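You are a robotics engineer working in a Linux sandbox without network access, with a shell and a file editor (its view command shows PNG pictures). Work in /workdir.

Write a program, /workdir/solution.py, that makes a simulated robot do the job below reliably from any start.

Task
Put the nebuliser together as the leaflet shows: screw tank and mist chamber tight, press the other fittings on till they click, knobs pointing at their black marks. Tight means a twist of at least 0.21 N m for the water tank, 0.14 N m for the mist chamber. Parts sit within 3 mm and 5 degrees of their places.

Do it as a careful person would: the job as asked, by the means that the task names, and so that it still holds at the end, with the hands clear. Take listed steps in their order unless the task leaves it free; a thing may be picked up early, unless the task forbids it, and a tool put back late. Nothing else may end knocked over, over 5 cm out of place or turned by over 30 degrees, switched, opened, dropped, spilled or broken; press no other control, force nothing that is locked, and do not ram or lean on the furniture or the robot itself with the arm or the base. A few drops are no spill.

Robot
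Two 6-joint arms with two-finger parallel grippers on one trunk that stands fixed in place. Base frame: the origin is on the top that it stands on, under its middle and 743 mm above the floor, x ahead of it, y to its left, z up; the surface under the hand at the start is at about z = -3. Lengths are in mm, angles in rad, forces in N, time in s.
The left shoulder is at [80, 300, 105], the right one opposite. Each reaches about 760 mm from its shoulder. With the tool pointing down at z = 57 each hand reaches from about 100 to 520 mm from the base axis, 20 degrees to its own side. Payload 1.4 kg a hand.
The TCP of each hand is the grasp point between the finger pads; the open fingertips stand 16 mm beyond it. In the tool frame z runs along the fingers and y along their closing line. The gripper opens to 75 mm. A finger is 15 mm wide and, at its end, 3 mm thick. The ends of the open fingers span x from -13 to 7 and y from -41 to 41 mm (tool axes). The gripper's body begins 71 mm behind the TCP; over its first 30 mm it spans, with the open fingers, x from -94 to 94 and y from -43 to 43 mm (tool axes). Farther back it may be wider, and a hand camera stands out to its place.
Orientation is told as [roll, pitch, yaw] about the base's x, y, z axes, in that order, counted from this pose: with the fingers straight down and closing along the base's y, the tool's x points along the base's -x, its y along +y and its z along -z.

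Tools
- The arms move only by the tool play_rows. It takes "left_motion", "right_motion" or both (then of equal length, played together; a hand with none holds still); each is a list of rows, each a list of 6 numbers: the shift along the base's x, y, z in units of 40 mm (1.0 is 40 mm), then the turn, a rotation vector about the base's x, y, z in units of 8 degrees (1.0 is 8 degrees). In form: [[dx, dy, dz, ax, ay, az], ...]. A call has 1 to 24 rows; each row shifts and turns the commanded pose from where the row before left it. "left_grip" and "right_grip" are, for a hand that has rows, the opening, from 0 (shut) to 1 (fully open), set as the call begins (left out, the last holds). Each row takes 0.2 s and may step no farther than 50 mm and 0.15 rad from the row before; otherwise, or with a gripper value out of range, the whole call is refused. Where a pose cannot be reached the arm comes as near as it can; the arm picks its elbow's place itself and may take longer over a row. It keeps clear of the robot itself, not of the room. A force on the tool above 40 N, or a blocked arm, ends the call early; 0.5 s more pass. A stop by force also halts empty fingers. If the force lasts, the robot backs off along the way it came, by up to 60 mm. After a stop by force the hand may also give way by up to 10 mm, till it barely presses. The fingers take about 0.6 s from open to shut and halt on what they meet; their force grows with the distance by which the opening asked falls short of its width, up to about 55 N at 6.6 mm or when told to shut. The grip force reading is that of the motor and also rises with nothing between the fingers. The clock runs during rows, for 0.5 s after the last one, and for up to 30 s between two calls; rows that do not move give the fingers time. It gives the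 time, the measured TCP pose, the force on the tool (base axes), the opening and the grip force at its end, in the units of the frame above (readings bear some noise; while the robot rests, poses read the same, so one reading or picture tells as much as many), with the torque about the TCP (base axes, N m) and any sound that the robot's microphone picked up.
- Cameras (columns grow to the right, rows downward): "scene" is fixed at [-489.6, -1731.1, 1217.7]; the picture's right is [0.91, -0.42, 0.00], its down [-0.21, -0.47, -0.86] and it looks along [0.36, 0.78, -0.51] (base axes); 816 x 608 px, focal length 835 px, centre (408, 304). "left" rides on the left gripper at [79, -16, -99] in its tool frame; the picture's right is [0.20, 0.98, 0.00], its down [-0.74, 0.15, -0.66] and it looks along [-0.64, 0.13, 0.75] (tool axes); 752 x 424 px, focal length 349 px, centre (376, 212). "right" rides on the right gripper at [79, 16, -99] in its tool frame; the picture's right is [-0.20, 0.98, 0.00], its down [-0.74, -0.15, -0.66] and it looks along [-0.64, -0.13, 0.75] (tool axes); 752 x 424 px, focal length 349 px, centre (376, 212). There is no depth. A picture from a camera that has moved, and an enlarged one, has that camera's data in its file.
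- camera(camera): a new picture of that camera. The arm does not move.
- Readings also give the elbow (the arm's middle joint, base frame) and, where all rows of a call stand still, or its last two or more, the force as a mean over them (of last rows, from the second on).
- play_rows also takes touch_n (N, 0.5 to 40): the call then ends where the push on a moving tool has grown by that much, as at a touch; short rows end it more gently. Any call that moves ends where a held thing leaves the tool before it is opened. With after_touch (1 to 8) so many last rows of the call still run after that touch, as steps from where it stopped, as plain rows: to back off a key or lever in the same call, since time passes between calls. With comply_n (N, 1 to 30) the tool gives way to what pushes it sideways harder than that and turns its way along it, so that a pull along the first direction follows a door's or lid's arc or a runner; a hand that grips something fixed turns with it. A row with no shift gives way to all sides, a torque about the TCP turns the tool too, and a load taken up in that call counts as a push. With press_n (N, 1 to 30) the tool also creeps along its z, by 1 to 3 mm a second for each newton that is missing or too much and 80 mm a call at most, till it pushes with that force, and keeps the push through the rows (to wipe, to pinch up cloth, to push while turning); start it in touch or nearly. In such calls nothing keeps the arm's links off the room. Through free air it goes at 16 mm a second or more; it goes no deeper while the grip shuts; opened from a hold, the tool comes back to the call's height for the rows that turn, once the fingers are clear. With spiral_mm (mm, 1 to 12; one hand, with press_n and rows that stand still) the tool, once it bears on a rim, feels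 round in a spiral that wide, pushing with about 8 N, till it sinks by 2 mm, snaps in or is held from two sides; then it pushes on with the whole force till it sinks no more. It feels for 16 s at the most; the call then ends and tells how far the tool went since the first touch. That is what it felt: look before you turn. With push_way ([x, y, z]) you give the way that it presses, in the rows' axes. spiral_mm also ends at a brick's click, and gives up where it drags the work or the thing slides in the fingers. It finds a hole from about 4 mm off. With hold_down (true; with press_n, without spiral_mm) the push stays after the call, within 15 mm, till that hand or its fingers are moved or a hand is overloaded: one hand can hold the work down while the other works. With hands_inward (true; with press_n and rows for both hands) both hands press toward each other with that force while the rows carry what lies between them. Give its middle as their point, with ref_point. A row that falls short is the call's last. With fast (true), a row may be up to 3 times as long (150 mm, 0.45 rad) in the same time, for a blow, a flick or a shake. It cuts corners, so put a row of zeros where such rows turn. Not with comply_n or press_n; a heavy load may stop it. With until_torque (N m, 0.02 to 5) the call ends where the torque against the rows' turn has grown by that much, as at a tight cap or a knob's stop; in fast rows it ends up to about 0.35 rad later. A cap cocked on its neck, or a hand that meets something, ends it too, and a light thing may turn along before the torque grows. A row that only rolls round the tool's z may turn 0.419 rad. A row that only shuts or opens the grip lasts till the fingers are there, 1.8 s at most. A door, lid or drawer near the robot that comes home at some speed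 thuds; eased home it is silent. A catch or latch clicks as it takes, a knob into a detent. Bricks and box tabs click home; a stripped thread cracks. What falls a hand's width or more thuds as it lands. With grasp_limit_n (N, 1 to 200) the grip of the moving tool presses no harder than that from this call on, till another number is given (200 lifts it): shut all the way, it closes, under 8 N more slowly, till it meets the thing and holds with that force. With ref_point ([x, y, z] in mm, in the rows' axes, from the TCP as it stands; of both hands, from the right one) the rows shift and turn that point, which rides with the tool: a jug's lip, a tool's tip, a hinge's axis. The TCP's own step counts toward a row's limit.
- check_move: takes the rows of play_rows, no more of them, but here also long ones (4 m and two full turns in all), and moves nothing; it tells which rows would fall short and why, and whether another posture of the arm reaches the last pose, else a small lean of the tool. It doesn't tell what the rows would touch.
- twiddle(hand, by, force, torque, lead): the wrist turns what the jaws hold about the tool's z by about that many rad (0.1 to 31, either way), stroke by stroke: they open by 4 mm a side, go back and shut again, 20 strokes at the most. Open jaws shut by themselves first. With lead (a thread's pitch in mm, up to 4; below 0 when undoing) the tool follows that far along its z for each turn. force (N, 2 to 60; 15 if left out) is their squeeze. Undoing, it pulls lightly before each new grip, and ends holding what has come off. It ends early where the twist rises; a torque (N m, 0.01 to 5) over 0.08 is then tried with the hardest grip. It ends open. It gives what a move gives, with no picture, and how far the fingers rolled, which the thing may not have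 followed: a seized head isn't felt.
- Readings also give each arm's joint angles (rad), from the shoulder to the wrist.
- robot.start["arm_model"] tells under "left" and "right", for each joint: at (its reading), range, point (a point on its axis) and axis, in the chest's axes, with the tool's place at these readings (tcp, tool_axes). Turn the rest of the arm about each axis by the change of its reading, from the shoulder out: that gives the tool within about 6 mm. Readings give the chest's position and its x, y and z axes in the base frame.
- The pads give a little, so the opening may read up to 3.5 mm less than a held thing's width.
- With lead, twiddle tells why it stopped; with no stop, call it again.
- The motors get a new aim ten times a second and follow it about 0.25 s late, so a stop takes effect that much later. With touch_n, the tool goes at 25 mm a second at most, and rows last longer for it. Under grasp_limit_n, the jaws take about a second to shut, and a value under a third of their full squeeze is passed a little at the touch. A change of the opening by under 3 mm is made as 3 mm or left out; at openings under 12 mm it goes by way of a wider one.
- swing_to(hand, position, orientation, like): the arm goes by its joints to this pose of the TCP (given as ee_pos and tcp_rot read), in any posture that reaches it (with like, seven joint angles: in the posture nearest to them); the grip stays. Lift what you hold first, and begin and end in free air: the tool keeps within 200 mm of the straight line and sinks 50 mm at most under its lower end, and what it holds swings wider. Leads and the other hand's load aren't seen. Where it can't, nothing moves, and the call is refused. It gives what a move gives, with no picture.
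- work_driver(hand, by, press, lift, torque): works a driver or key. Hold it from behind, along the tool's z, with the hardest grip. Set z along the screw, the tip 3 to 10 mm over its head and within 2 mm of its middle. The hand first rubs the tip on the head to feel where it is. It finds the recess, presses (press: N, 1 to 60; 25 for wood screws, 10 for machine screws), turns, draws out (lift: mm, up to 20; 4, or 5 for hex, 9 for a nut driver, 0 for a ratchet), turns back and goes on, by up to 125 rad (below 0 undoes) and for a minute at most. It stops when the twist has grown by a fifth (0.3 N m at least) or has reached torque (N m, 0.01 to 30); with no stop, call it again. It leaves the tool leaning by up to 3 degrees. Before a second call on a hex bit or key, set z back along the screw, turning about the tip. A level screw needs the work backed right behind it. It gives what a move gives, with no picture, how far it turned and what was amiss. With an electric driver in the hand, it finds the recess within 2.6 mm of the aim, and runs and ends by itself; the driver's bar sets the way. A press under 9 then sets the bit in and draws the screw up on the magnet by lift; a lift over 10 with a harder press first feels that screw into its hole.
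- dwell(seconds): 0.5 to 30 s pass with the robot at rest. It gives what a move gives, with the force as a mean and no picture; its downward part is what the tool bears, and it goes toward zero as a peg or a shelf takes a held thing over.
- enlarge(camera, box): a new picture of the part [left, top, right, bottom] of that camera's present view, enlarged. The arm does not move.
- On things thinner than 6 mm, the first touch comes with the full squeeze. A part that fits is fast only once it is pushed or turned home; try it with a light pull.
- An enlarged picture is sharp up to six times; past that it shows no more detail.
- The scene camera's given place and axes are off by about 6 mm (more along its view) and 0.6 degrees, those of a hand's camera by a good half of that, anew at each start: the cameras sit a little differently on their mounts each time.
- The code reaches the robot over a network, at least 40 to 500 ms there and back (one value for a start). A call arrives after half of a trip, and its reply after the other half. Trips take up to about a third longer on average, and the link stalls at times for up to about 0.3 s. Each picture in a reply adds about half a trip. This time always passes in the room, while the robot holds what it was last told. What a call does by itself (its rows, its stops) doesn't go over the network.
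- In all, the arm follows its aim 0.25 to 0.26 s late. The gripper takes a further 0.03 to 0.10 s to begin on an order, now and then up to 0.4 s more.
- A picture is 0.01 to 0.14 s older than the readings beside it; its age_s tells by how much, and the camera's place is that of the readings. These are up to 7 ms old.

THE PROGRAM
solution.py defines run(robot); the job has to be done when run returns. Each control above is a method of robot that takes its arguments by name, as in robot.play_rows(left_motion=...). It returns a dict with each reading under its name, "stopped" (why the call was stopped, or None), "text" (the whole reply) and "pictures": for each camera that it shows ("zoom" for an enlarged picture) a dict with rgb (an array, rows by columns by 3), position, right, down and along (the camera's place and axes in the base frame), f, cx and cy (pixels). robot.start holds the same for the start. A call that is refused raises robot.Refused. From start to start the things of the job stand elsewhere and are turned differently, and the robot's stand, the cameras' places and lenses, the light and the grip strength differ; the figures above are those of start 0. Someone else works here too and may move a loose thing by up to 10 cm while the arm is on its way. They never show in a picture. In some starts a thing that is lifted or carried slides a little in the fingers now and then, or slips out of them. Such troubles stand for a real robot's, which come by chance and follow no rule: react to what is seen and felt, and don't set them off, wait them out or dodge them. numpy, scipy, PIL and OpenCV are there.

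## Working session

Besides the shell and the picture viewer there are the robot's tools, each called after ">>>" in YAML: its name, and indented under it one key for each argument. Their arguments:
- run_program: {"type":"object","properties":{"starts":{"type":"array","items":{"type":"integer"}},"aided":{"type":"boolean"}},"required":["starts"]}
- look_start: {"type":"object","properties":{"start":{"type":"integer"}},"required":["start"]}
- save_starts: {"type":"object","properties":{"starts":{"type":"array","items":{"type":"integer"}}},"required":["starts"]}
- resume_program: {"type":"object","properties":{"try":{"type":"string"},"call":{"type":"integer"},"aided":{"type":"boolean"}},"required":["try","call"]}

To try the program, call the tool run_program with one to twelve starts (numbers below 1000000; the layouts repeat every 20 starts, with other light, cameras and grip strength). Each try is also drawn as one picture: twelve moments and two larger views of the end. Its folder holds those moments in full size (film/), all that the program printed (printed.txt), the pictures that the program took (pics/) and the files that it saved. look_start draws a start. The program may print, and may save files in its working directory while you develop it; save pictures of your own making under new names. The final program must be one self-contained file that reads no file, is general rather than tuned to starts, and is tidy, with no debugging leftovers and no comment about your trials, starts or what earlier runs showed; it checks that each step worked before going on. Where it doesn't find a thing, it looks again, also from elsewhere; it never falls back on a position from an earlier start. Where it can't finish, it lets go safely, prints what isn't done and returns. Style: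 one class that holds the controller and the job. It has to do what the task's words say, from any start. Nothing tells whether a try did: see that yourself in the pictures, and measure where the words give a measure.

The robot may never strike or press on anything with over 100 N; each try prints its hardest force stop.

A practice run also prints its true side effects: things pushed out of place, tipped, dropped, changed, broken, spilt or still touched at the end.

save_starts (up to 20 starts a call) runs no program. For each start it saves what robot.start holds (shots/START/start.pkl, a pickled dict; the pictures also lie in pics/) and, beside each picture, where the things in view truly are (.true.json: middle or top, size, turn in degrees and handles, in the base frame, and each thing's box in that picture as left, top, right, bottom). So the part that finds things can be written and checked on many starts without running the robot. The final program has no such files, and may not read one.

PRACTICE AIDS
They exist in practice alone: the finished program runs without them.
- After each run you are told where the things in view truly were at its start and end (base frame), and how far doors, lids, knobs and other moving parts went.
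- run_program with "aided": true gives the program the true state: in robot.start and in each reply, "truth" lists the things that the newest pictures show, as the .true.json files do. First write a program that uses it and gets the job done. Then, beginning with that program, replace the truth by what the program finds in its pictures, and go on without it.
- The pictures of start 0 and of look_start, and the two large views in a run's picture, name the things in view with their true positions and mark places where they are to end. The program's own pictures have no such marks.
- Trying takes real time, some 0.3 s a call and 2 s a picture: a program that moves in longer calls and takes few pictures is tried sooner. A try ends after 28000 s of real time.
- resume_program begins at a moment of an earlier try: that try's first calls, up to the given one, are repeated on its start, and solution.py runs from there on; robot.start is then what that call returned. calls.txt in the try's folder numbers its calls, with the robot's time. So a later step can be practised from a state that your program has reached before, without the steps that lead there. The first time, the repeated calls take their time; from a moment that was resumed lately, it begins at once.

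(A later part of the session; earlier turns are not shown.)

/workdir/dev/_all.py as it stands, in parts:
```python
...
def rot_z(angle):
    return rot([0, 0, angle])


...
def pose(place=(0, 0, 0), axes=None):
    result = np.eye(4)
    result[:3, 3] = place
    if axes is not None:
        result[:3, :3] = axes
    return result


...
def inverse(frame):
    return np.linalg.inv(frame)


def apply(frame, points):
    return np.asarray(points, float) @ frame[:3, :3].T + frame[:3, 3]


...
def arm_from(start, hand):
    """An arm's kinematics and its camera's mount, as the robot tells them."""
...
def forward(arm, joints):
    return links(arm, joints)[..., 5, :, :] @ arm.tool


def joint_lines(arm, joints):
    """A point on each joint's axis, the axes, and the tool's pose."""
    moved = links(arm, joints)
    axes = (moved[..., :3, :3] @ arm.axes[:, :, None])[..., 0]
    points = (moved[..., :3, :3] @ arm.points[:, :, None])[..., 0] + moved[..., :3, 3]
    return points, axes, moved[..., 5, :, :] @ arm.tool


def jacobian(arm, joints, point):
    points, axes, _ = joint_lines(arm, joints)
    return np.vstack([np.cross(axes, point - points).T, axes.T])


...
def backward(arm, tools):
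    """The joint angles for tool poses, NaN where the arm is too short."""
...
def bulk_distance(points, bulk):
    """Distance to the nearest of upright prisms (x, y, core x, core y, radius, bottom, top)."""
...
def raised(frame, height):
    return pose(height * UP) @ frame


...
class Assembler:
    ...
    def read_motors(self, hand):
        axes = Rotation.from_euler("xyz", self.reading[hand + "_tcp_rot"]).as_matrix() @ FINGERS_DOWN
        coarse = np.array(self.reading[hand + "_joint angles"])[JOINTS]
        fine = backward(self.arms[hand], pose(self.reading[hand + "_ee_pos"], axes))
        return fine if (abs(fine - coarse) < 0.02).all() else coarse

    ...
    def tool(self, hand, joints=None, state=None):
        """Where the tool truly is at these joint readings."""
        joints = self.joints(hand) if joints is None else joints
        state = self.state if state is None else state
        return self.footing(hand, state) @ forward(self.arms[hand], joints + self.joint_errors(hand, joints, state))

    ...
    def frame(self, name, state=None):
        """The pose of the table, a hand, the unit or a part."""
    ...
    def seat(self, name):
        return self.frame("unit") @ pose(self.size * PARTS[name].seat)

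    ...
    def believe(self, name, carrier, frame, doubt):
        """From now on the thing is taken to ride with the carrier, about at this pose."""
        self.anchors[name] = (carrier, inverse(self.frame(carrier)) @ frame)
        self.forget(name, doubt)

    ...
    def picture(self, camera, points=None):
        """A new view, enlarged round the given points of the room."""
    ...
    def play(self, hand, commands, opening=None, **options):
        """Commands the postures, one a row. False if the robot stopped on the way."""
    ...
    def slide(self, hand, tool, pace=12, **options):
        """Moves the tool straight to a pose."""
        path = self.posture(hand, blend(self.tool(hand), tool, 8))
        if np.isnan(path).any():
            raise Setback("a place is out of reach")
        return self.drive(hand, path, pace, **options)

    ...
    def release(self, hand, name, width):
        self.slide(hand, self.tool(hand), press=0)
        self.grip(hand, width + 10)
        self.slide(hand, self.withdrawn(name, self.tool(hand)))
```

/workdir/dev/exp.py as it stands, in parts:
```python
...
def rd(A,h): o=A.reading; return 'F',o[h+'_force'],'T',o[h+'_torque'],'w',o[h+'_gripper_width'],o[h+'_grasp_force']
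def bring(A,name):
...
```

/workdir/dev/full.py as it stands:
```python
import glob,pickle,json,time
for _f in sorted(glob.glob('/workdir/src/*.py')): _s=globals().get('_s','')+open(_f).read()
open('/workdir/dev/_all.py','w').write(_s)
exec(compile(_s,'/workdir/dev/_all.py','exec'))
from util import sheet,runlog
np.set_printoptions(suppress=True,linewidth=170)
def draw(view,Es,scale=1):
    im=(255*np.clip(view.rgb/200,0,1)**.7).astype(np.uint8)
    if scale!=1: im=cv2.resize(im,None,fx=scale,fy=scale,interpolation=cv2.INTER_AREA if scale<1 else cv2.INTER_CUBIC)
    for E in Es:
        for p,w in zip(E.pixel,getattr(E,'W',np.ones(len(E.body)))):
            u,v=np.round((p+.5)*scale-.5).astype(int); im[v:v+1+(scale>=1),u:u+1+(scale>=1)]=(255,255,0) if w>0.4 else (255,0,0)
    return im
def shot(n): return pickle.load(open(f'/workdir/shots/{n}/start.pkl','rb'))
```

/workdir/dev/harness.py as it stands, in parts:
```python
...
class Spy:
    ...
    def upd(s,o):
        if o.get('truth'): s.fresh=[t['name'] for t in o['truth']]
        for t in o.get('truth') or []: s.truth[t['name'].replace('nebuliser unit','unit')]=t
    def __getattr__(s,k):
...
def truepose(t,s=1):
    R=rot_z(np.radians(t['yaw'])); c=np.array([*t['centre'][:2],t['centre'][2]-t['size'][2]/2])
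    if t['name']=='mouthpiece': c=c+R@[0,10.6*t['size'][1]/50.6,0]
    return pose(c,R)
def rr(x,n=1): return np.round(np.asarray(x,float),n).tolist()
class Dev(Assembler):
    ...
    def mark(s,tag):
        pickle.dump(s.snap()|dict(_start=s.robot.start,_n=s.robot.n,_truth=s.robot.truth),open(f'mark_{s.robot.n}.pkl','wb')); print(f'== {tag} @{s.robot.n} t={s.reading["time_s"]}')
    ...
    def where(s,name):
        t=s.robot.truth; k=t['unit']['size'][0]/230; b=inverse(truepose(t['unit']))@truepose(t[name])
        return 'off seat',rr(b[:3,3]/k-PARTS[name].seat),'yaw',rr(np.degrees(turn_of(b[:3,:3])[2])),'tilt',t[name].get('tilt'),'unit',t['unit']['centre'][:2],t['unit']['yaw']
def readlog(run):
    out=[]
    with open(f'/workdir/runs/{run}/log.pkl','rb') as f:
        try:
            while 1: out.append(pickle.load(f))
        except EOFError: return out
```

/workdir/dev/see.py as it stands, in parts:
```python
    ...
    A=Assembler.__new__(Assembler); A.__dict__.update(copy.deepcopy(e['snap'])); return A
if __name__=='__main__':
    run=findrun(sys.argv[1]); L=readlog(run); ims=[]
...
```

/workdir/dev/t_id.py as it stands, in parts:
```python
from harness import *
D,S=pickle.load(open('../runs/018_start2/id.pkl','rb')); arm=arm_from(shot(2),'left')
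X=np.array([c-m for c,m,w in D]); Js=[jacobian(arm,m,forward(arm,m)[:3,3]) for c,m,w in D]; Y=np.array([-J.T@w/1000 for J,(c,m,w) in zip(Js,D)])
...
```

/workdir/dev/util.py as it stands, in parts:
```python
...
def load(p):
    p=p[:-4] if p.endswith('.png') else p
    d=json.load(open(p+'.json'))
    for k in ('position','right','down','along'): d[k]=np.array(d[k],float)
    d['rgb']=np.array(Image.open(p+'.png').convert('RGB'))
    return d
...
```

View /workdir/start0/pics/000_scene.png

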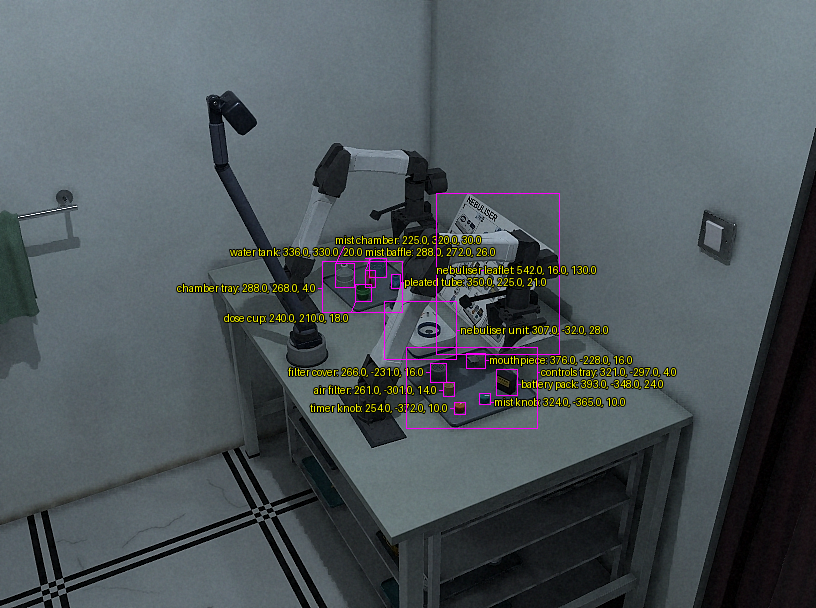

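View /workdir/pics/leaf.png

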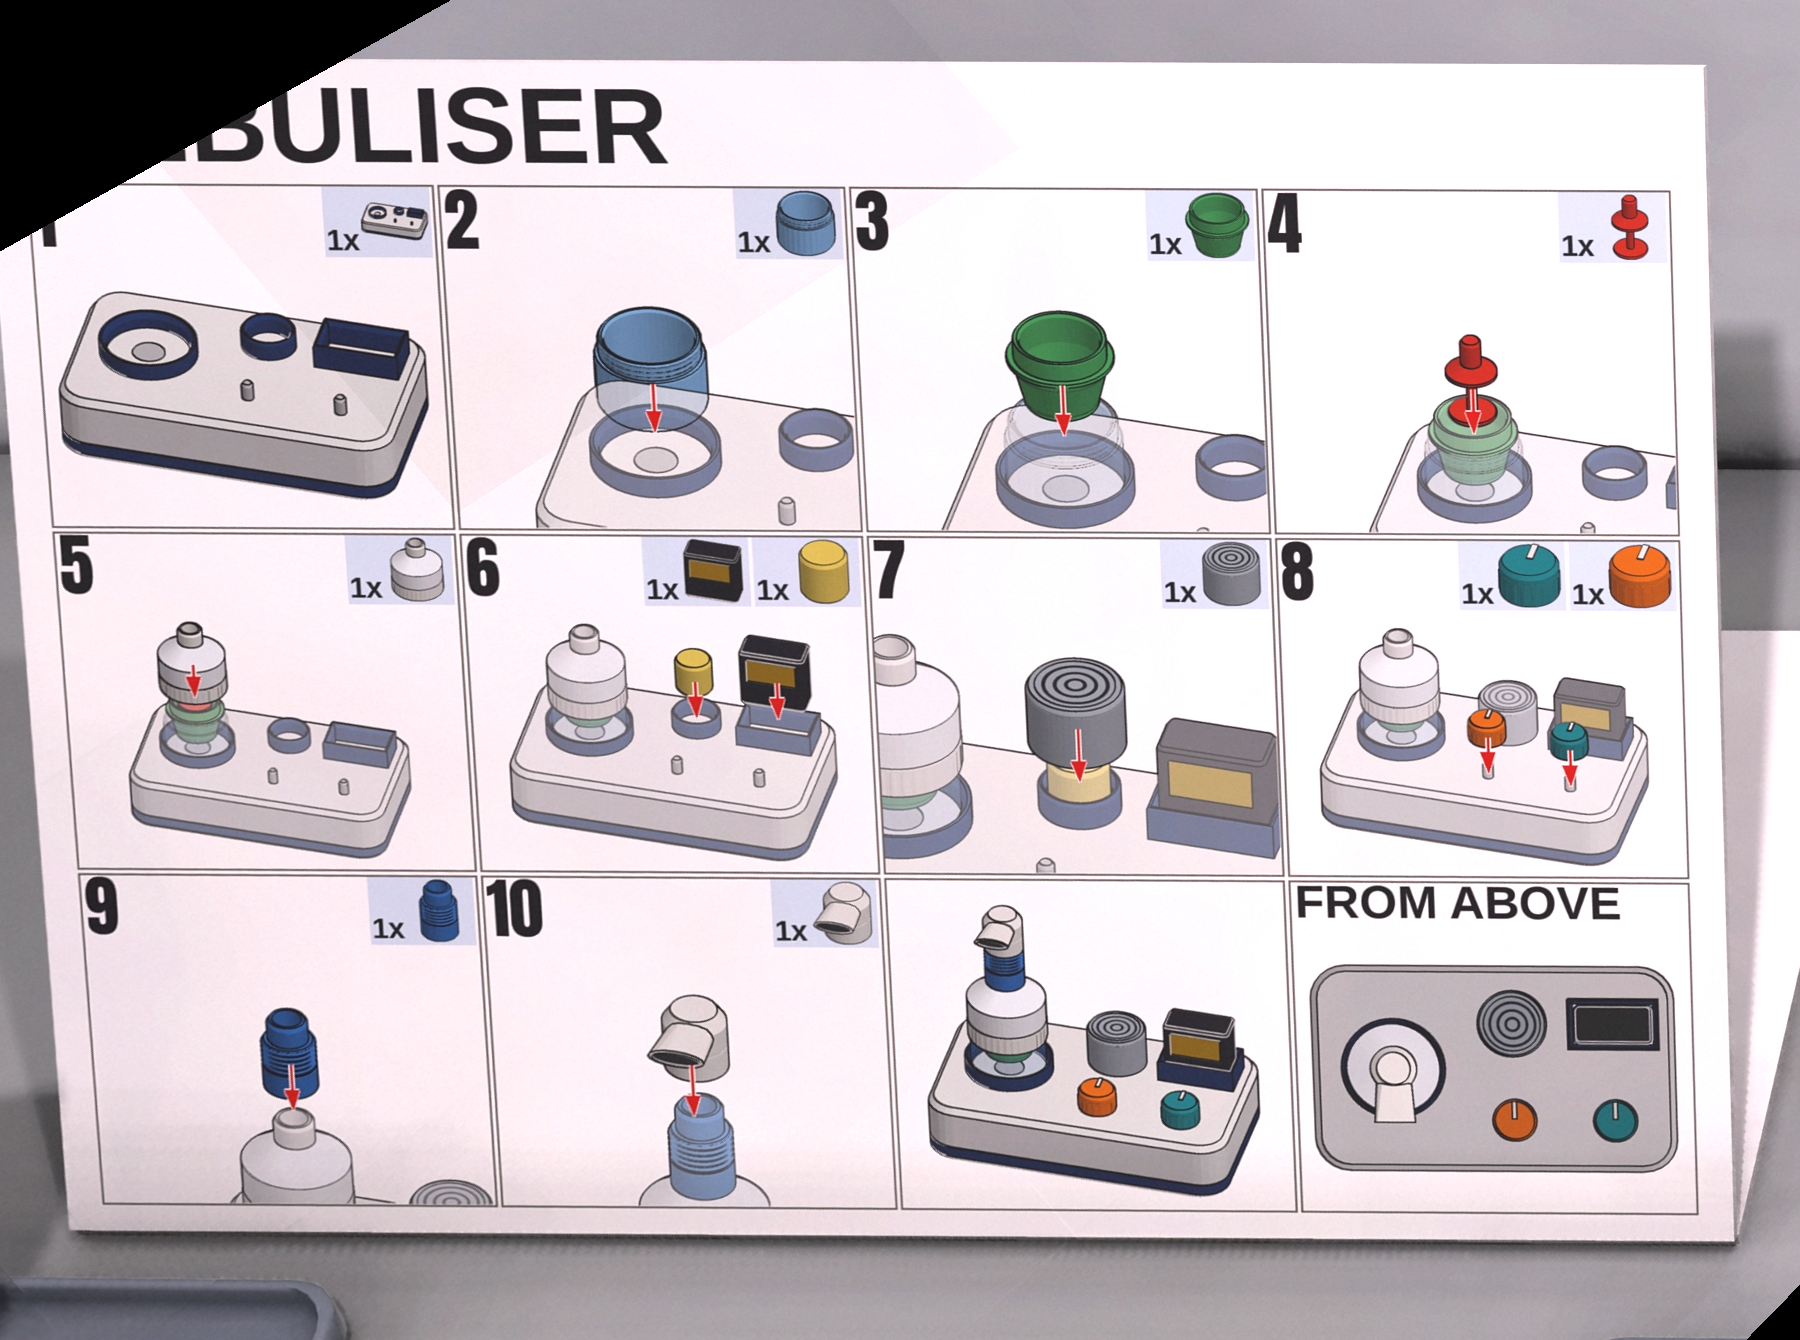

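```bash
cd /workdir && cat solution.py; cat > dev/t_tmp.py <<'E'
from harness import *
import collections,re
D,S=pickle.load(open('../runs/018_start2/id.pkl','rb'))
arm=arm_from(shot(2),'right')
print(len(S)); 
for k,v in collections.Counter(re.sub(r'[-\d.]+','',t)[:260] for q,t in S).most_common(6): print(v,k)
print(arm.points.round(1),arm.axes.round(2),arm.limits,arm.at,arm.tool.round(2))
R=[]
for q,t in S:
    P,_,T=joint_lines(arm,q)
    cam=apply(T,apply(arm.mount,[0,0,-11]))
    def seg(p,a,c): u=c-a; s=np.clip((p-a)@u/(u@u),0,1); return norm(p-a-s*u),s
    R.append((*seg(cam,P[1],P[2]),*seg(T[:3,3],P[1],P[2]),norm(cam[:2]-P[0][:2]),cam[2],'body' in t,*q))
R=np.array(R); o=np.argsort(np.minimum(R[:,0],R[:,2]+20)); 
for i in o:
    if R[i,6] and R[i,0]>60 or not R[i,6] and R[i,0]<95: print(R[i].round(2).tolist())
E
cd dev && python t_tmp.py
```

```text
import sys; sys.path.insert(0,'/workdir/dev')
from exp import *
def run(robot):
    A=Dev(robot,'/workdir/runs/017_start2/mark_181.pkl'); A.verbose=False; h='left'; arm=A.arms[h]; rng=np.random.default_rng(0)
    name='mist chamber'; p=apply(A.frame(name),[0,0,25]); b=np.arctan2(*(p-arm.points[0])[1::-1]); T=pose(p,tool_axes(b,.35))
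    A.travel(h,A.withdrawn(name,T),75); A.look(h,A.assembly()); T[:3,3]=apply(A.frame(name),[0,0,25]); A.slide(h,T); A.settle(h,T,1); A.grip(h,0)
    C=forward(arm,A.command[h]); D=[]
    for i in range(50):
        d=rng.uniform(-1,1,6)*[4,4,8,.03,.03,.03]; d[2]-=5
        Q=pose(C[:3,3]+d[:3],rot(d[3:])@C[:3,:3]); A.play(h,np.array([backward(arm,Q)]*4)); o=A.reading
        D.append((A.command[h],A.motors[h],np.r_[o[h+'_mean force'],np.array(o[h+'_torque'])*1000]))
    A.play(h,np.array([backward(arm,C)]*2)); A.grip(h,75)
    h='right'; arm=A.arms[h]; C=forward(arm,A.command[h]); S=[]
    while len(S)<150:
        r=rng.uniform(120,300); b=rng.uniform(0,2.0); T=pose(arm.points[0]*[1,1,0]+[r*np.cos(b),r*np.sin(b),rng.uniform(20,200)],tool_axes(b+rng.uniform(-1.7,1.7),rng.uniform(0,.8)))
        q=backward(arm,T)
        if leeway(arm,q)<.05: continue
        o=robot.check_move(right_motion=[list(np.r_[(T[:3,3]-C[:3,3])/40,np.degrees(turn_of(T[:3,:3]@C[:3,:3].T))/8])]); S.append((q,o['text']))
    pickle.dump((D,S),open('id.pkl','wb'))
150
95 every row is in reach
15 right hand would fall short: row  (row : the arm would meet the robot's body; short by  mm and  rad; no clear posture reaches the last pose from here; it does with the tool turned by [, , ] rad about the base axes)
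14 right hand would fall short: row  (row : the arm would meet the other arm; short by  mm and  rad; no clear posture reaches the last pose from here; it does with the tool turned by [, , ] rad about the base axes)
10 right hand would fall short: row  (row : joint  at its end ( is at the shoulder); short by  mm and  rad; another posture of the arm reaches the last pose)
8 right hand would fall short: row  (row : the arm would meet the robot's body; short by  mm and  rad; another posture of the arm reaches the last pose)
5 right hand would fall short: row  (row : the arm would meet the robot's body; short by  mm and  rad; no clear posture reaches the last pose from here)
[[  59.8 -299.9   64.2]
 [  79.8 -299.7  105.1]
 [ 196.4 -298.5  342. ]
 [ 448.1 -296.   359.4]
 [ 485.9 -295.7  284.5]
 [ 445.5 -295.6  250.1]] [[ 0.    0.    1.  ]
 [-0.01  1.    0.  ]
 [-0.01  1.    0.  ]
 [-0.01  1.    0.  ]
 [-1.   -0.01  0.02]
 [-0.02  0.01 -1.  ]] [[-2.58309  3.01942]
 [-1.53589  2.05949]
 [ 0.5      3.05433]
 [-1.53589  1.53589]
 [ 0.03491  3.10669]
 [-2.05949  2.05949]] [ 0.00977  0.45763  1.28404  1.42279  1.55683 -0.00471] [[  -1.     -0.01   -0.02  398.5 ]
 [  -0.01    1.      0.01 -294.4 ]
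 [   0.02    0.01   -1.    120.2 ]
 [   0.      0.      0.      1.  ]]
[64.03, 0.0, 118.03, 0.0, 66.36, 137.05, 1.0, 1.04, -1.06, 2.46, 1.18, 2.16, 0.73]
[65.69, 0.0, 152.26, 0.0, 76.33, 127.36, 1.0, 1.59, -0.63, 2.49, 0.94, 1.28, -0.67]
[74.72, 0.0, 186.99, 0.0, 90.82, 94.45, 1.0, 0.82, -0.58, 2.6, 0.65, 1.72, 0.28]
[75.67, 0.12, 161.92, 0.0, 64.22, 172.58, 0.0, 0.51, -0.63, 2.3, 1.03, 1.35, -0.43]
[76.18, 0.1, 150.52, 0.0, 64.46, 167.85, 0.0, 1.48, -0.74, 2.36, 1.02, 1.71, 0.24]
[76.5, 0.22, 108.64, 0.0, 50.57, 188.24, 0.0, 1.13, -0.85, 2.27, 1.33, 1.17, -0.76]
[77.86, 0.28, 111.72, 0.0, 44.63, 203.31, 0.0, 1.22, -0.81, 2.22, 1.34, 1.26, -0.65]
[79.01, 0.2, 135.48, 0.0, 41.69, 191.41, 0.0, 0.67, -0.96, 2.27, 1.17, 1.79, 0.27]
[80.52, 0.14, 127.69, 0.0, 78.68, 163.42, 0.0, 1.18, -0.47, 2.39, 1.09, 1.62, 0.34]
[82.26, 0.0, 218.76, 0.0, 95.82, 74.07, 0.0, 0.37, -0.58, 2.66, 0.41, 1.55, -0.02]
[82.74, 0.0, 128.36, 0.0, 89.46, 83.09, 1.0, 0.67, -0.92, 2.71, 0.97, 1.98, 0.78]
[86.43, 0.14, 179.14, 0.0, 66.2, 186.61, 0.0, 1.12, -0.66, 2.24, 1.01, 1.35, -0.34]
[86.49, 0.02, 151.2, 0.0, 88.36, 149.4, 1.0, 1.96, -0.69, 2.42, 0.97, 1.8, 0.45]
[89.77, 0.11, 172.84, 0.0, 62.01, 186.9, 0.0, 0.81, -0.87, 2.28, 1.0, 1.76, 0.21]
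[90.97, 0.27, 140.23, 0.0, 53.59, 212.17, 0.0, 0.85, -0.72, 2.18, 1.22, 1.69, 0.24]
[91.66, 0.31, 161.22, 0.0, 88.07, 207.78, 0.0, 0.05, -0.25, 2.11, 1.22, 1.55, -0.31]
[93.84, 0.0, 230.47, 0.0, 109.32, 76.62, 1.0, 1.24, -0.43, 2.58, 0.43, 1.37, -0.3]
[93.97, 0.13, 169.03, 0.0, 95.39, 167.42, 0.0, 1.88, -0.38, 2.28, 1.01, 1.62, 0.22]
[98.52, 0.12, 127.02, 0.0, 99.8, 155.92, 1.0, 1.29, -0.42, 2.45, 1.1, 1.56, -0.82]
[121.81, 0.0, 244.96, 0.0, 140.89, 119.28, 1.0, 1.71, -0.13, 2.27, 0.69, 1.55, -0.06]
[136.85, 0.08, 250.83, 0.0, 132.53, 185.32, 1.0, 1.82, -0.47, 2.16, 0.78, 1.58, 0.02]
[138.39, 0.0, 130.73, 0.0, 156.27, 98.19, 1.0, 1.98, -0.59, 2.49, 1.24, 2.26, 1.58]
[154.16, 0.0, 169.66, 0.0, 168.64, 113.52, 1.0, 1.82, -0.35, 2.5, 0.89, 1.73, 1.01]
[157.25, 0.0, 139.43, 0.0, 171.89, 71.73, 1.0, 1.61, -0.49, 2.57, 1.15, 2.21, 1.72]
[199.69, 0.0, 152.42, 0.0, 216.24, 119.0, 1.0, 1.88, -0.41, 2.48, 1.1, 1.83, 1.69]
[192.14, 0.23, 239.57, 0.0, 205.86, 177.66, 1.0, 1.63, -0.07, 2.01, 1.03, 1.71, 0.67]
[220.22, 0.12, 220.1, 0.0, 234.9, 149.31, 1.0, 1.69, -0.07, 2.18, 0.99, 1.66, 1.08]
[250.7, 0.0, 234.42, 0.0, 266.52, 62.91, 1.0, 1.83, -0.03, 2.27, 0.96, 2.25, 1.66]
[286.12, 0.2, 251.66, 0.0, 304.92, 154.82, 1.0, 1.72, 0.01, 2.05, 1.07, 1.71, 1.52]
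[299.98, 0.12, 253.78, 0.0, 320.89, 113.25, 1.0, 1.69, 0.08, 1.99, 1.19, 2.08, 1.81]
```

```bash
cd /workdir/dev && cat > truths.py <<'E'
from harness import *
def truth(n):
    T={}
    for c in ('scene','left','right'):
        for t in json.load(open(f'/workdir/shots/{n}/pics/000_{c}.true.json'))['things']: T[t['name'].replace('nebuliser unit','unit')]=t
    return T
if __name__=='__main__':
  for n in range(20):
    T=truth(n); L=T.get('nebuliser leaflet'); U=T.get('unit')
    miss=[p for p in ['unit',*PARTS] if p not in T]
    if not L or not U: print(n,'no',bool(L),miss); continue
    F=inverse(truepose(L)); box=[(0,0,L['size'][0]/2,L['size'][1]/2,0,-100,500)]
    s=U['size'][0]/230
    ds=min(bulk_distance(apply(F@truepose(U),s*p.seat),box) for p in PARTS.values())
    dp=min(bulk_distance(apply(F,T[p]['centre']),box) for p in PARTS if p in T)
    rad=[int(np.hypot(T[p]['centre'][0]-60,abs(T[p]['centre'][1])-300)) for p in PARTS if p in T]
    print(n,L['centre'],L['size'],L['yaw'],L['tilt'],'seat',int(ds),'part',int(dp),'U',U['centre'][:2],U['yaw'],'r',min(rad),max(rad),'yaws',[T[p]['yaw'] for p in PARTS if p in T and PARTS[p].keyed],len(miss),[k for k in T if k not in PARTS and k not in('unit','nebuliser leaflet','chamber tray','controls tray')])
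E
python truths.py
```

```text
0 [542.0, 16.0, 130.0] [420.0, 193.0, 265.0] -87.0 0 seat 106 part 84 U [307.0, -32.0] 91.0 r 166 336 yaws [-66.0, -61.0, -121.0, -86.0] 0 []
1 [552.0, 28.0, 130.0] [420.0, 193.0, 265.0] -94.0 0 seat 93 part 83 U [282.0, 45.0] -2.0 r 163 349 yaws [-74.0, -69.0, -129.0, -94.0] 0 []
2 [576.0, 44.0, 129.0] [420.0, 193.0, 265.0] -102.0 0 seat 150 part 80 U [258.0, 79.0] 49.0 r 141 421 yaws [-83.0, -78.0, -138.0, -103.0] 0 []
3 [581.0, 22.0, 125.0] [420.0, 193.0, 265.0] -105.0 0 seat 122 part 81 U [310.0, 60.0] -161.0 r 178 426 yaws [-85.0, -140.0] 2 []
4 [569.0, 42.0, 129.0] [420.0, 193.0, 265.0] -86.0 0 seat 82 part 79 U [309.0, 30.0] -15.0 r 196 368 yaws [-66.0, -61.0, -121.0, -86.0] 0 []
5 [522.0, 224.0, 123.0] [420.0, 193.0, 265.0] -76.0 0 seat 103 part 78 U [287.0, 173.0] 101.0 r 127 442 yaws [-56.0, -51.0, -111.0, -76.0] 0 []
6 [586.0, 50.0, 128.0] [420.0, 193.0, 265.0] -77.0 0 seat 110 part 79 U [326.0, -35.0] -180.0 r 157 436 yaws [-57.0, -52.0, -112.0, -77.0] 0 []
7 [554.0, -26.0, 130.0] [420.0, 193.0, 265.0] -96.0 0 seat 126 part 82 U [252.0, 5.0] -39.0 r 150 354 yaws [-76.0, -71.0, -131.0, -96.0] 0 []
8 [564.0, 71.0, 130.0] [420.0, 193.0, 265.0] -91.0 0 seat 89 part 81 U [323.0, 77.0] 72.0 r 189 361 yaws [-71.0, -66.0, -126.0, -91.0] 1 []
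9 [583.0, 96.0, 132.0] [420.0, 193.0, 265.0] -99.0 0 seat 69 part 78 U [323.0, 18.0] -2.0 r 198 401 yaws [-77.0, -132.0, -97.0] 1 []
10 [534.0, 69.0, 123.0] [420.0, 193.0, 265.0] -89.0 0 seat 90 part 79 U [263.0, 63.0] 34.0 r 168 335 yaws [-68.0, -63.0, -123.0, -88.0] 1 []
11 [579.0, 37.0, 124.0] [420.0, 193.0, 265.0] -104.0 0 seat 99 part 88 U [351.0, 107.0] 68.0 r 149 451 yaws [-80.0, -75.0, -135.0, -100.0] 0 []
12 [592.0, 41.0, 126.0] [420.0, 193.0, 265.0] -97.0 0 seat 102 part 77 U [307.0, 53.0] -20.0 r 171 413 yaws [-79.0, -74.0, -134.0, -99.0] 1 []
13 [581.0, 56.0, 128.0] [420.0, 193.0, 265.0] -101.0 0 seat 96 part 89 U [330.0, 126.0] 45.0 r 168 429 yaws [-82.0, -77.0, -137.0, -102.0] 0 []
14 [546.0, 61.0, 129.0] [420.0, 193.0, 265.0] -80.0 0 seat 118 part 79 U [271.0, 37.0] 172.0 r 142 379 yaws [-60.0, -55.0, -115.0, -80.0] 1 []
15 [571.0, 25.0, 127.0] [420.0, 193.0, 265.0] -103.0 0 seat 125 part 82 U [298.0, 93.0] 161.0 r 199 427 yaws [-83.0, -138.0, -103.0] 1 []
16 [575.0, -20.0, 128.0] [420.0, 193.0, 265.0] -98.0 0 seat 100 part 86 U [317.0, 2.0] 169.0 r 165 377 yaws [-76.0, -71.0, -131.0, -96.0] 1 []
17 [542.0, 141.0, 131.0] [420.0, 193.0, 265.0] -77.0 0 seat 151 part 74 U [257.0, 3.0] -167.0 r 150 428 yaws [-53.0, -48.0, -108.0, -73.0] 0 []
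18 [548.0, 97.0, 126.0] [420.0, 193.0, 265.0] -76.0 0 seat 130 part 75 U [261.0, -18.0] 38.0 r 141 392 yaws [-58.0, -53.0, -113.0, -78.0] 0 []
19 [557.0, -50.0, 124.0] [420.0, 193.0, 265.0] -77.0 0 seat 109 part 84 U [277.0, -107.0] 49.0 r 141 417 yaws [-57.0, -52.0, -112.0, -77.0] 0 []
```

```bash
cd /workdir/dev && python t_id.py | head -16; cat > t_tmp.py <<'E'
from harness import *
arms={h:arm_from(shot(2),h) for h in HANDS}
for e in readlog('017_start2'):
    if e['kind']=='play' and len(e['commands'])==2:
        o=e['reading']; h=e['hand']; arm=arms[h]; m=e['m1']; c=e['commands'][-1]
        if o[h+'_force'][2]<9: continue
        J=jacobian(arm,m,forward(arm,m)[:3,3]); w=np.r_[o[h+'_force'],np.array(o[h+'_torque'])*1000]
        print(e['n'],h[0],rr(1000*(c-m),0),rr(-J.T@w/1000,2),o[h+'_force'],o[h+'_torque'])
E
python t_tmp.py
```

```text
[[ 80.3   0.5   6.2   2.6  -4.9   1.7  -0. ]
 [ -7.5  26.8  45.6 -12.9  10.1  -1.8   0. ]
 [ 13.9 -29.1 101.8  -2.8   2.4   6.3   0.2]
 [  8.5 -43.5  44.4   3.7  -0.2   4.9   0.1]
 [ -8.4   1.6  -4.9  -3.8   8.7  -1.9   0. ]
 [  1.6   0.7   2.1   1.   -0.6   9.9  -0. ]]
[0.16 0.25 0.47 0.28 0.09 0.04] [0.77 1.02 1.85 0.95 0.14 0.18] [0.01  0.012 0.016 0.019 0.018 0.017]
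[[   1.34   -0.2     0.33   94.24  221.84  -54.4    -0.17]
 [  -0.51    1.28   -0.45 -301.87 -112.76    9.2     0.64]
 [   0.34   -0.39    0.91  146.96  112.08  -14.43   -0.13]
 [   0.01   -0.08    0.03   19.94   -5.98    1.18   -0.02]
 [   0.13    0.05    0.02   -8.43   24.2    -4.66   -0.01]
 [  -0.03   -0.02   -0.      2.84   -4.8     9.84   -0.03]]
[0.86 1.11 0.84 0.15 0.15 0.05] [3.79 3.73 4.03 0.33 0.47 0.21]
[('every row is in reach', 95), ("right hand would fall short: row  (row : the arm would meet the robot's body; short by  mm and  rad; no clear posture reaches the last pose from here; it does with the tool turned by [, , ] rad about ", 15), ('right hand would fall short: row  (row : the arm would meet the other arm; short by  mm and  rad; no clear posture reaches the last pose from here; it does with the tool turned by [, , ] rad about the', 14), ('right hand would fall short: row  (row : joint  at its end ( is at the shoulder); short by  mm and  rad; another posture of the arm reaches the last pose)', 10), ("right hand would fall short: row  (row : the arm would meet the robot's body; short by  mm and  rad; another posture of the arm reaches the last pose)", 8)]
[(20, 'aX'), (22, 'p-'), (24, 'aX'), (24, 'p-'), (25, 'p-'), (31, 'aX'), (33, 'p-'), (33, 'p-'), (34, 'aX'), (34, 'p-'), (35, 'aX'), (35, 'aX'), (37, 'p-'), (38, 'aX'), (38, 'p-'), (40, 'a-'), (41, 'p-'), (41, 'pX'), (43, 'aX'), (43, 'p-'), (43, 'p-'), (44, 'aX'), (45, 'aX'), (45, 'p-'), (50, 'p-'), (51, 'aX'), (52, 'aX'), (53, 'aX'), (54, 'p-'), (54, 'a-'), (54, 'p-'), (55, 'a-'), (55, 'p-'), (55, 'a-'), (56, 'p-'), (56, 'p-'), (56, 'a-'), (58, 'a-'), (59, 'a-'), (59, 'aX'), (60, 'pX'), (61, 'a-'), (65, 'a-'), (65, 'aX'), (66, 'p-'), (68, 'p-'), (68, 'a-'), (69, 'a-'), (69, 'a-'), (72, 'aX')]
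85 l [-2.0, 25.0, 31.0, -25.0, -2.0, 2.0] [-0.02, 2.87, 3.38, 0.74, 0.17, 0.04] [1.1, -1.3, 10.4] [0.0, 0.21, -0.11]
86 l [-2.0, 41.0, 37.0, -33.0, -1.0, 2.0] [-0.06, 4.05, 4.83, 1.14, 0.15, 0.04] [1.3, -2.0, 14.5] [0.02, 0.15, -0.1]
87 l [-2.0, 57.0, 48.0, -48.0, -2.0, 1.0] [0.25, 4.73, 4.46, 0.24, -0.04, 0.02] [-0.2, 2.1, 16.9] [0.06, 0.13, -0.02]
88 l [-1.0, 73.0, 60.0, -65.0, -1.0, 2.0] [0.0, 6.09, 5.64, 0.34, 0.17, -0.03] [-1.4, 2.7, 21.3] [-0.06, 0.15, -0.04]
117 l [2.0, 21.0, 38.0, -40.0, -0.0, 4.0] [-0.01, 2.63, 3.68, 1.02, 0.07, 0.02] [2.0, -3.1, 10.5] [0.23, 0.17, -0.06]
118 l [1.0, 35.0, 45.0, -50.0, -3.0, 3.0] [0.29, 3.58, 4.14, 0.6, -0.09, 0.04] [1.7, -0.8, 14.0] [0.31, 0.2, -0.03]
119 l [2.0, 50.0, 55.0, -55.0, 0.0, 5.0] [-0.09, 4.41, 4.6, 0.39, 0.06, -0.05] [-0.4, -0.1, 16.7] [0.36, 0.12, 0.03]
120 l [2.0, 67.0, 66.0, -68.0, -1.0, 4.0] [0.12, 5.78, 5.46, 0.13, -0.1, -0.02] [-1.1, 2.3, 21.2] [0.37, 0.05, 0.06]
245 r [1.0, 43.0, 22.0, -25.0, 4.0, 0.0] [-0.36, 4.52, 4.06, 1.81, -0.06, -0.06] [1.6, 4.9, 9.3] [-0.12, -0.02, -0.04]
246 r [0.0, 54.0, 29.0, -33.0, 3.0, 1.0] [-0.54, 5.54, 4.72, 1.87, 0.11, -0.09] [1.3, 4.9, 11.6] [-0.16, 0.17, 0.0]
247 r [1.0, 70.0, 28.0, -37.0, 5.0, 2.0] [-0.38, 5.92, 4.42, 1.31, 0.05, -0.0] [0.4, 2.2, 12.4] [-0.16, 0.17, 0.05]
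277 r [2.0, 46.0, 37.0, -50.0, -0.0, 1.0] [-0.6, 4.03, 3.53, 0.9, 0.01, -0.02] [0.2, 3.8, 10.2] [-0.47, 0.03, -0.03]
278 r [2.0, 58.0, 47.0, -64.0, 0.0, 2.0] [-0.69, 5.85, 4.33, 0.61, -0.17, 0.03] [-0.9, 2.1, 14.7] [-0.6, -0.13, -0.07]
308 r [0.0, 18.0, 37.0, -40.0, -2.0, 1.0] [-0.28, 4.38, 4.55, 1.97, 0.15, 0.28] [3.6, 6.6, 10.0] [-0.01, 0.06, 0.03]
309 r [1.0, 37.0, 29.0, -36.0, -1.0, -1.0] [0.39, 4.22, 3.89, 1.26, -0.07, 0.15] [3.5, 3.8, 10.2] [-0.13, 0.17, -0.01]
310 r [-1.0, 52.0, 34.0, -46.0, -4.0, -1.0] [0.42, 4.42, 3.47, 0.76, -0.04, 0.18] [2.3, 1.4, 10.6] [0.01, 0.16, 0.09]
311 r [-1.0, 59.0, 52.0, -69.0, -4.0, -1.0] [-0.13, 6.1, 5.16, 1.26, 0.15, 0.17] [2.8, 4.6, 15.2] [-0.29, 0.32, 0.06]
343 r [0.0, 39.0, 33.0, -35.0, 5.0, 1.0] [0.52, 5.71, 4.81, 2.03, -0.01, 0.32] [4.4, 4.6, 11.4] [-0.11, -0.11, 0.01]
344 r [-1.0, 52.0, 38.0, -44.0, 4.0, 1.0] [0.57, 5.57, 4.8, 2.08, 0.0, 0.33] [4.6, 4.7, 11.1] [-0.09, -0.07, 0.02]
376 l [1.0, 22.0, 33.0, -17.0, 1.0, 1.0] [-0.32, 2.47, 3.05, 0.88, 0.25, -0.14] [0.0, -2.4, 9.1] [0.0, 0.03, 0.06]
377 l [-0.0, 34.0, 40.0, -22.0, 1.0, 0.0] [-0.09, 3.18, 3.56, 0.77, 0.13, -0.05] [0.3, -1.1, 11.4] [0.01, 0.04, 0.0]
378 l [1.0, 44.0, 46.0, -25.0, -0.0, -1.0] [0.14, 4.15, 4.07, 0.45, -0.0, -0.04] [-0.2, 1.0, 14.4] [0.05, 0.03, 0.04]
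379 l [1.0, 56.0, 49.0, -23.0, 1.0, -0.0] [-0.06, 4.62, 4.17, 0.18, 0.14, -0.07] [-1.6, 2.1, 15.6] [0.03, 0.05, 0.03]
380 l [0.0, 72.0, 59.0, -31.0, -0.0, -0.0] [0.14, 5.45, 4.75, 0.12, -0.04, -0.07] [-1.9, 3.5, 18.0] [0.04, -0.05, 0.09]
```

```bash
cd /workdir
cat > solution.py <<'E'
import sys; sys.path.insert(0,'/workdir/dev')
from exp import *
def run(robot):
    A=Dev(robot,'/workdir/runs/017_start2/mark_240.pkl'); A.verbose=False; h='right'; name='battery pack'
    def st(tag):
        A.motors[h]=A.read_motors(h); o=A.reading
        print(tag,o['time_s'],o[h+'_ee_pos'],o[h+'_tcp_rot'],*rd(A,h)); A.picture(h); print('    ',*A.where(name))
    st('over')
    A.slide(h,raised(A.tool(h),A.seat(name)[2,3]-A.frame(name)[2,3]+12),4,press=4); st('in')
    A.reading=A.robot.play_rows(right_motion=[[0]*6]*4,press_n=25,spiral_mm=3,push_way=[0,0,-1]); st('spiral')
    A.reading=A.robot.play_rows(right_motion=[[0]*6]*4); st('rest')
    A.reading=A.robot.play_rows(right_motion=[[0]*6]*15,press_n=25,comply_n=1,push_way=[0,0,-1]); st('comply')
    A.reading=A.robot.play_rows(right_motion=[[0]*6]*4); st('rest')
    A.reading=A.robot.play_rows(right_motion=[[0]*6]*15,press_n=25,push_way=[0,0,-1]); st('press')
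    A.reading=A.robot.play_rows(right_motion=[[0]*6]*4); st('rest')
E
```

```text
(no output)
```

>>> resume_program:
  try: "017_start2"
  call: 240
  aided: true

```text
start 2: the program ran to its end; ended at 483 s after 15 calls; force stops 0; side effects: nb cell is still touched; picture: runs/019_start2/film.png
truly, at the start (base frame, mm): nebuliser unit middle [258.0, 79.0, 33.0], turned 49.0 degrees; dose cup middle [318.0, 302.0, 21.0], turned -103.0 degrees; mist baffle middle [395.0, 350.0, 29.0], turned -103.0 degrees; air filter middle [216.0, -178.0, 15.0], turned -103.0 degrees; water tank middle [471.0, 394.0, 23.0], turned -103.0 degrees; mist chamber middle [347.0, 427.0, 35.0], turned -103.0 degrees; pleated tube middle [444.0, 273.0, 25.0], turned -103.0 degrees; mouthpiece middle [345.0, -142.0, 18.0], turned -103.0 degrees; filter cover middle [241.0, -113.0, 17.0], turned -103.0 degrees; battery pack middle [327.0, -259.0, 27.0], turned -83.0 degrees; timer knob middle [189.0, -243.0, 10.0], turned -78.0 degrees; mist knob middle [257.0, -256.0, 10.0], turned -138.0 degrees; chamber tray middle [394.0, 345.0, 5.0], turned -103.0 degrees; controls tray middle [274.0, -191.0, 3.0], turned -103.0 degrees; nebuliser leaflet middle [576.0, 44.0, 129.0], turned -102.0 degrees
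truly, at the end (base frame, mm): nebuliser unit middle [258.0, 78.0, 33.0], turned 49.0 degrees; dose cup middle [214.0, 27.0, 88.0], turned -161.0 degrees; mist baffle middle [212.0, 27.0, 100.0], turned -168.0 degrees; air filter middle [216.0, -178.0, 15.0], turned -103.0 degrees; water tank middle [213.0, 27.0, 73.0], turned -166.0 degrees; mist chamber middle [213.0, 27.0, 119.0], turned -82.0 degrees; pleated tube middle [444.0, 273.0, 25.0], turned -103.0 degrees; mouthpiece middle [345.0, -142.0, 18.0], turned -103.0 degrees; filter cover middle [241.0, -113.0, 17.0], turned -103.0 degrees; battery pack middle [288.0, 161.0, 77.0], turned 49.0 degrees; timer knob middle [189.0, -243.0, 10.0], turned -78.0 degrees; mist knob middle [257.0, -256.0, 10.0], turned -138.0 degrees; chamber tray middle [394.0, 345.0, 5.0], turned -103.0 degrees; nebuliser leaflet middle [576.0, 44.0, 129.0], turned -102.0 degrees; controls tray middle [274.0, -191.0, 3.0], turned -103.0 degrees
over 462.1 [292.6, 157.9, 122.0] [-0.046, -0.48, 0.921] F [0.6, 1.7, -0.1] T [-0.06, 0.0, -0.05] w 27.5 35.8
     off seat [-0.7, -1.6, 25.0] yaw -1.0 tilt 3 unit [258.0, 78.0] 49.0
in 464.6 [291.8, 159.2, 108.1] [-0.038, -0.492, 0.918] F [2.3, 7.4, 3.0] T [-0.11, 0.08, -0.06] w 27.5 35.7
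     off seat [-0.7, -0.3, 11.9] yaw -1.0 tilt 3 unit [258.0, 78.0] 49.0
   #244 stopped in row 4 (right hand): it sank and bears again, or is held from two sides; the commanded pose is now the measured one ['the right tool went since the first touch: [2.0, 2.3, -13.4]', 'heard: snap', 'stopped in row 4 (right hand): it sank and bears again, or is held from two sides; the commanded pose is now the measured one']
spiral 470.4 [292.8, 161.5, 92.7] [-0.026, -0.579, 0.92] F [0.0, 0.5, -2.1] T [-0.28, 0.03, -0.07] w 27.5 35.8
     off seat [0.7, -0.4, -0.2] yaw 0.0 tilt 0 unit [258.0, 78.0] 49.0
rest 472.0 [292.9, 161.6, 92.8] [-0.026, -0.579, 0.92] F [-0.2, -1.0, -0.9] T [0.12, -0.08, -0.03] w 27.5 35.9
     off seat [0.7, -0.4, -0.2] yaw 0.0 tilt 0 unit [258.0, 78.0] 49.0
comply 475.9 [292.6, 162.2, 89.1] [-0.028, -0.609, 0.922] F [-3.9, -6.9, 22.0] T [0.1, 0.04, 0.03] w 27.5 36.3
     off seat [0.7, -0.4, -0.2] yaw 0.0 tilt 0 unit [258.0, 78.0] 49.0
rest 477.5 [292.6, 162.2, 89.1] [-0.028, -0.609, 0.922] F [-4.6, -7.0, 19.7] T [-0.08, 0.09, 0.0] w 27.5 35.9
     off seat [0.7, -0.4, -0.2] yaw 0.0 tilt 0 unit [258.0, 78.0] 49.0
press 481.4 [292.7, 162.5, 88.2] [-0.03, -0.62, 0.922] F [-5.7, -10.9, 24.2] T [-0.02, 0.1, 0.03] w 27.5 35.8
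     off seat [0.7, -0.4, -0.2] yaw 0.0 tilt 0 unit [258.0, 78.0] 49.0
rest 483.1 [292.7, 162.5, 88.2] [-0.03, -0.62, 0.922] F [-6.4, -9.4, 24.0] T [-0.06, 0.12, 0.01] w 27.5 36.2
     off seat [0.7, -0.4, -0.2] yaw 0.0 tilt 0 unit [258.0, 78.0] 49.0
```

```bash
cd /workdir && cat > solution.py <<'E'
import sys; sys.path.insert(0,'/workdir/dev')
from exp import *
def run(robot):
    A=Dev(robot,'/workdir/runs/017_start2/mark_337.pkl'); A.verbose=False; h='right'; name='mist knob'
    def st(tag):
        A.motors[h]=A.read_motors(h); o=A.reading
        print(tag,o['time_s'],o[h+'_ee_pos'],o[h+'_tcp_rot'],*rd(A,h)); A.picture(h); print('    ',*A.where(name))
    def spiral():
        A.reading=A.robot.play_rows(**{h+'_motion':[[0]*6]*4},press_n=25,spiral_mm=3,push_way=[0,0,-1]); A.command[h]=A.read_motors(h); st('spiral')
    def turn(a):
        ax=pose(A.seat(name)[:3,3]); A.slide(h,ax@pose(axes=rot_z(a))@inverse(ax)@A.tool(h),press=0); st('turn %.2f'%a)
    st('over')
    A.slide(h,raised(A.tool(h),A.seat(name)[2,3]-A.frame(name)[2,3]+6),4,press=4); st('in')
    turn(.3); spiral(); turn(-.15); spiral(); turn(-.15); turn(-.15)
    A.believe(name,'unit',A.seat(name),[.3,.3,1.5,.005,.005,.1]); A.release(h,name,30)
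    h='left'; name='pleated tube'; bring(A,name); st('over')
    A.slide(h,raised(A.tool(h),A.seat(name)[2,3]-A.frame(name)[2,3]+10),4,press=4); st('in'); spiral()
    A.believe(name,'unit',A.seat(name),[.3,.3,1.5,.005,.005,.001]); A.release(h,name,32); st('rel'); A.mark('tube')
E
```

```text
(no output)
```

>>> resume_program:
  try: "017_start2"
  call: 337
  aided: true

```text
start 2: the program ran to its end; ended at 713 s after 45 calls; force stops 0; side effects: none; picture: runs/020_start2/film.png
truly, at the start (base frame, mm): nebuliser unit middle [258.0, 79.0, 33.0], turned 49.0 degrees; dose cup middle [318.0, 302.0, 21.0], turned -103.0 degrees; mist baffle middle [395.0, 350.0, 29.0], turned -103.0 degrees; air filter middle [216.0, -178.0, 15.0], turned -103.0 degrees; water tank middle [471.0, 394.0, 23.0], turned -103.0 degrees; mist chamber middle [347.0, 427.0, 35.0], turned -103.0 degrees; pleated tube middle [444.0, 273.0, 25.0], turned -103.0 degrees; mouthpiece middle [345.0, -142.0, 18.0], turned -103.0 degrees; filter cover middle [241.0, -113.0, 17.0], turned -103.0 degrees; battery pack middle [327.0, -259.0, 27.0], turned -83.0 degrees; timer knob middle [189.0, -243.0, 10.0], turned -78.0 degrees; mist knob middle [257.0, -256.0, 10.0], turned -138.0 degrees; chamber tray middle [394.0, 345.0, 5.0], turned -103.0 degrees; controls tray middle [274.0, -191.0, 3.0], turned -103.0 degrees; nebuliser leaflet middle [576.0, 44.0, 129.0], turned -102.0 degrees
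truly, at the end (base frame, mm): nebuliser unit middle [258.0, 78.0, 33.0], turned 49.0 degrees; dose cup middle [213.0, 27.0, 88.0], turned -161.0 degrees; mist baffle middle [212.0, 27.0, 100.0], turned -168.0 degrees; air filter middle [216.0, -178.0, 15.0], turned -103.0 degrees; water tank middle [213.0, 27.0, 73.0], turned -166.0 degrees; mist chamber middle [213.0, 27.0, 119.0], turned -82.0 degrees; pleated tube middle [214.0, 25.0, 165.0], turned -156.0 degrees; mouthpiece middle [345.0, -142.0, 18.0], turned -103.0 degrees; filter cover middle [243.0, 109.0, 67.0], turned -84.0 degrees; battery pack middle [287.0, 160.0, 83.0], turned 48.0 degrees; timer knob middle [294.0, 64.0, 60.0], turned 50.0 degrees; mist knob middle [340.0, 115.0, 60.0], turned 68.0 degrees; controls tray middle [274.0, -191.0, 3.0], turned -103.0 degrees; nebuliser leaflet middle [576.0, 44.0, 129.0], turned -102.0 degrees; chamber tray middle [394.0, 346.0, 5.0], turned -102.0 degrees
irst touch: [0.2, 0.4, -1.7]']
spiral 640.2 [342.0, 119.0, 67.6] [-0.035, -0.504, 2.265] F [-7.7, -10.2, 8.3] T [-0.03, -0.05, 0.03] w 28.8 32.5
     off seat [0.8, -0.4, -0.7] yaw 23.0 tilt 1 unit [258.0, 78.0] 49.0
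   #345 None ['heard: snap']
turn -0.15 641.9 [341.6, 119.4, 67.7] [-0.031, -0.499, 2.154] F [0.8, -2.2, 12.9] T [0.12, -0.02, 0.38] w 28.8 32.4
     off seat [0.8, -0.4, -0.7] yaw 19.0 tilt 0 unit [258.0, 78.0] 49.0
   #347 None ['the right tool went since the first touch: [-0.1, 0.0, 0.0]']
spiral 658.9 [343.8, 118.3, 67.1] [-0.011, -0.489, 2.119] F [-8.3, -10.6, 10.2] T [0.32, -0.37, -0.14] w 28.8 32.5
     off seat [0.8, -0.4, -0.7] yaw 20.0 tilt 0 unit [258.0, 78.0] 49.0
turn -0.15 660.5 [343.2, 119.6, 67.5] [-0.004, -0.499, 1.996] F [-0.3, -2.2, 14.6] T [0.11, -0.17, 0.42] w 28.8 33.4
     off seat [0.8, -0.4, -0.7] yaw 19.0 tilt 0 unit [258.0, 78.0] 49.0
turn -0.15 662.2 [343.1, 121.1, 67.5] [0.009, -0.51, 1.882] F [-1.3, -5.1, 11.4] T [0.04, 0.11, 0.51] w 28.8 32.8
     off seat [0.8, -0.4, -0.7] yaw 19.0 tilt 0 unit [258.0, 78.0] 49.0
pleated tube left cost 0.23 tilt 20.0 w 31.7 0.1
F [0.0, -0.7, -2.8] T [-0.04, -0.03, 0.03] w 29.8 32.8
err [0.4, -0.5, 0.4, 0.3, 0] off seat [0.6, -0.8, 31.4] yaw 157.0 tilt 0
err [0.8, -1.2, 0.6, 0.2, 0] off seat [0.1, 1.2, 18.4] yaw 157.0 tilt 0
err [0.8, -1.1, 0.7, 0.2, 0] off seat [0.1, 1.2, 18.4] yaw 157.0 tilt 0
== over pleated tube @373 t=699.9
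over 699.9 [217.0, 34.7, 186.6] [-0.03, -0.323, -0.962] F [0.8, -3.1, 2.1] T [0.05, 0.03, 0.08] w 29.8 33.0
     off seat [0.1, 1.2, 18.4] yaw 157.0 tilt 0 unit [258.0, 78.0] 49.0
in 702.9 [216.6, 35.1, 176.9] [-0.03, -0.328, -0.962] F [2.2, -4.0, 4.8] T [0.02, 0.08, 0.02] w 29.8 31.8
     off seat [0.1, 1.2, 10.0] yaw 157.0 tilt 1 unit [258.0, 78.0] 49.0
   #377 stopped in row 4 (left hand): it sank and bears again, or is held from two sides; the commanded pose is now the measured one ['the left tool went since the first touch: [0.4, -0.4, -6.8]', 'stopped in row 4 (left hand): it sank and bears again, or is held from two sides; the commanded pose is now the measured one']
spiral 707.6 [216.9, 34.2, 166.8] [-0.038, -0.436, -0.957] F [-1.5, 1.8, -3.3] T [0.07, -0.04, 0.02] w 29.8 31.5
     off seat [-0.1, -1.5, 2.6] yaw 155.0 tilt 6 unit [258.0, 78.0] 49.0
rel 712.2 [207.1, 53.1, 205.2] [-0.039, -0.422, -0.958] F [0.5, -1.4, -3.1] T [-0.03, -0.02, 0.0] w 41.6 0.1
     off seat [-0.1, -1.5, 2.6] yaw 155.0 tilt 6 unit [258.0, 78.0] 49.0
== tube @382 t=712.2
```

```bash
cd /workdir
cat > solution.py <<'E'
import sys; sys.path.insert(0,'/workdir/dev')
from exp import *
def run(robot):
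    A=Dev(robot,'/workdir/runs/020_start2/mark_373.pkl'); A.verbose=False; h='left'; name='pleated tube'; arm=A.arms[h]
    def st(tag,pic=True):
        o=A.reading
        print(tag,o[h+'_ee_pos'],o[h+'_tcp_rot'],*rd(A,h)[:4],end=' ')
        if pic: A.picture(h); print(*A.where(name)[1:6],end='')
        print()
    A.slide(h,raised(A.tool(h),A.seat(name)[2,3]-A.frame(name)[2,3]+8),4,press=0); st('in')
    R0=forward(arm,A.motors[h]); 
    for F in (3,5,5,5,8,8,12,12,16,20,25,25,12,0):
        T=raised(R0,forward(arm,A.motors[h])[2,3]-R0[2,3]); q=backward(arm,T)
        c=q+jacobian(arm,q,T[:3,3]).T@[0,0,-F,0,0,0]/1000/np.array([80,80,80,10,10,10])
        A.play(h,np.vstack([np.linspace(A.command[h],c,4)[1:],c])); st(F)
E
```

```text
(no output)
```

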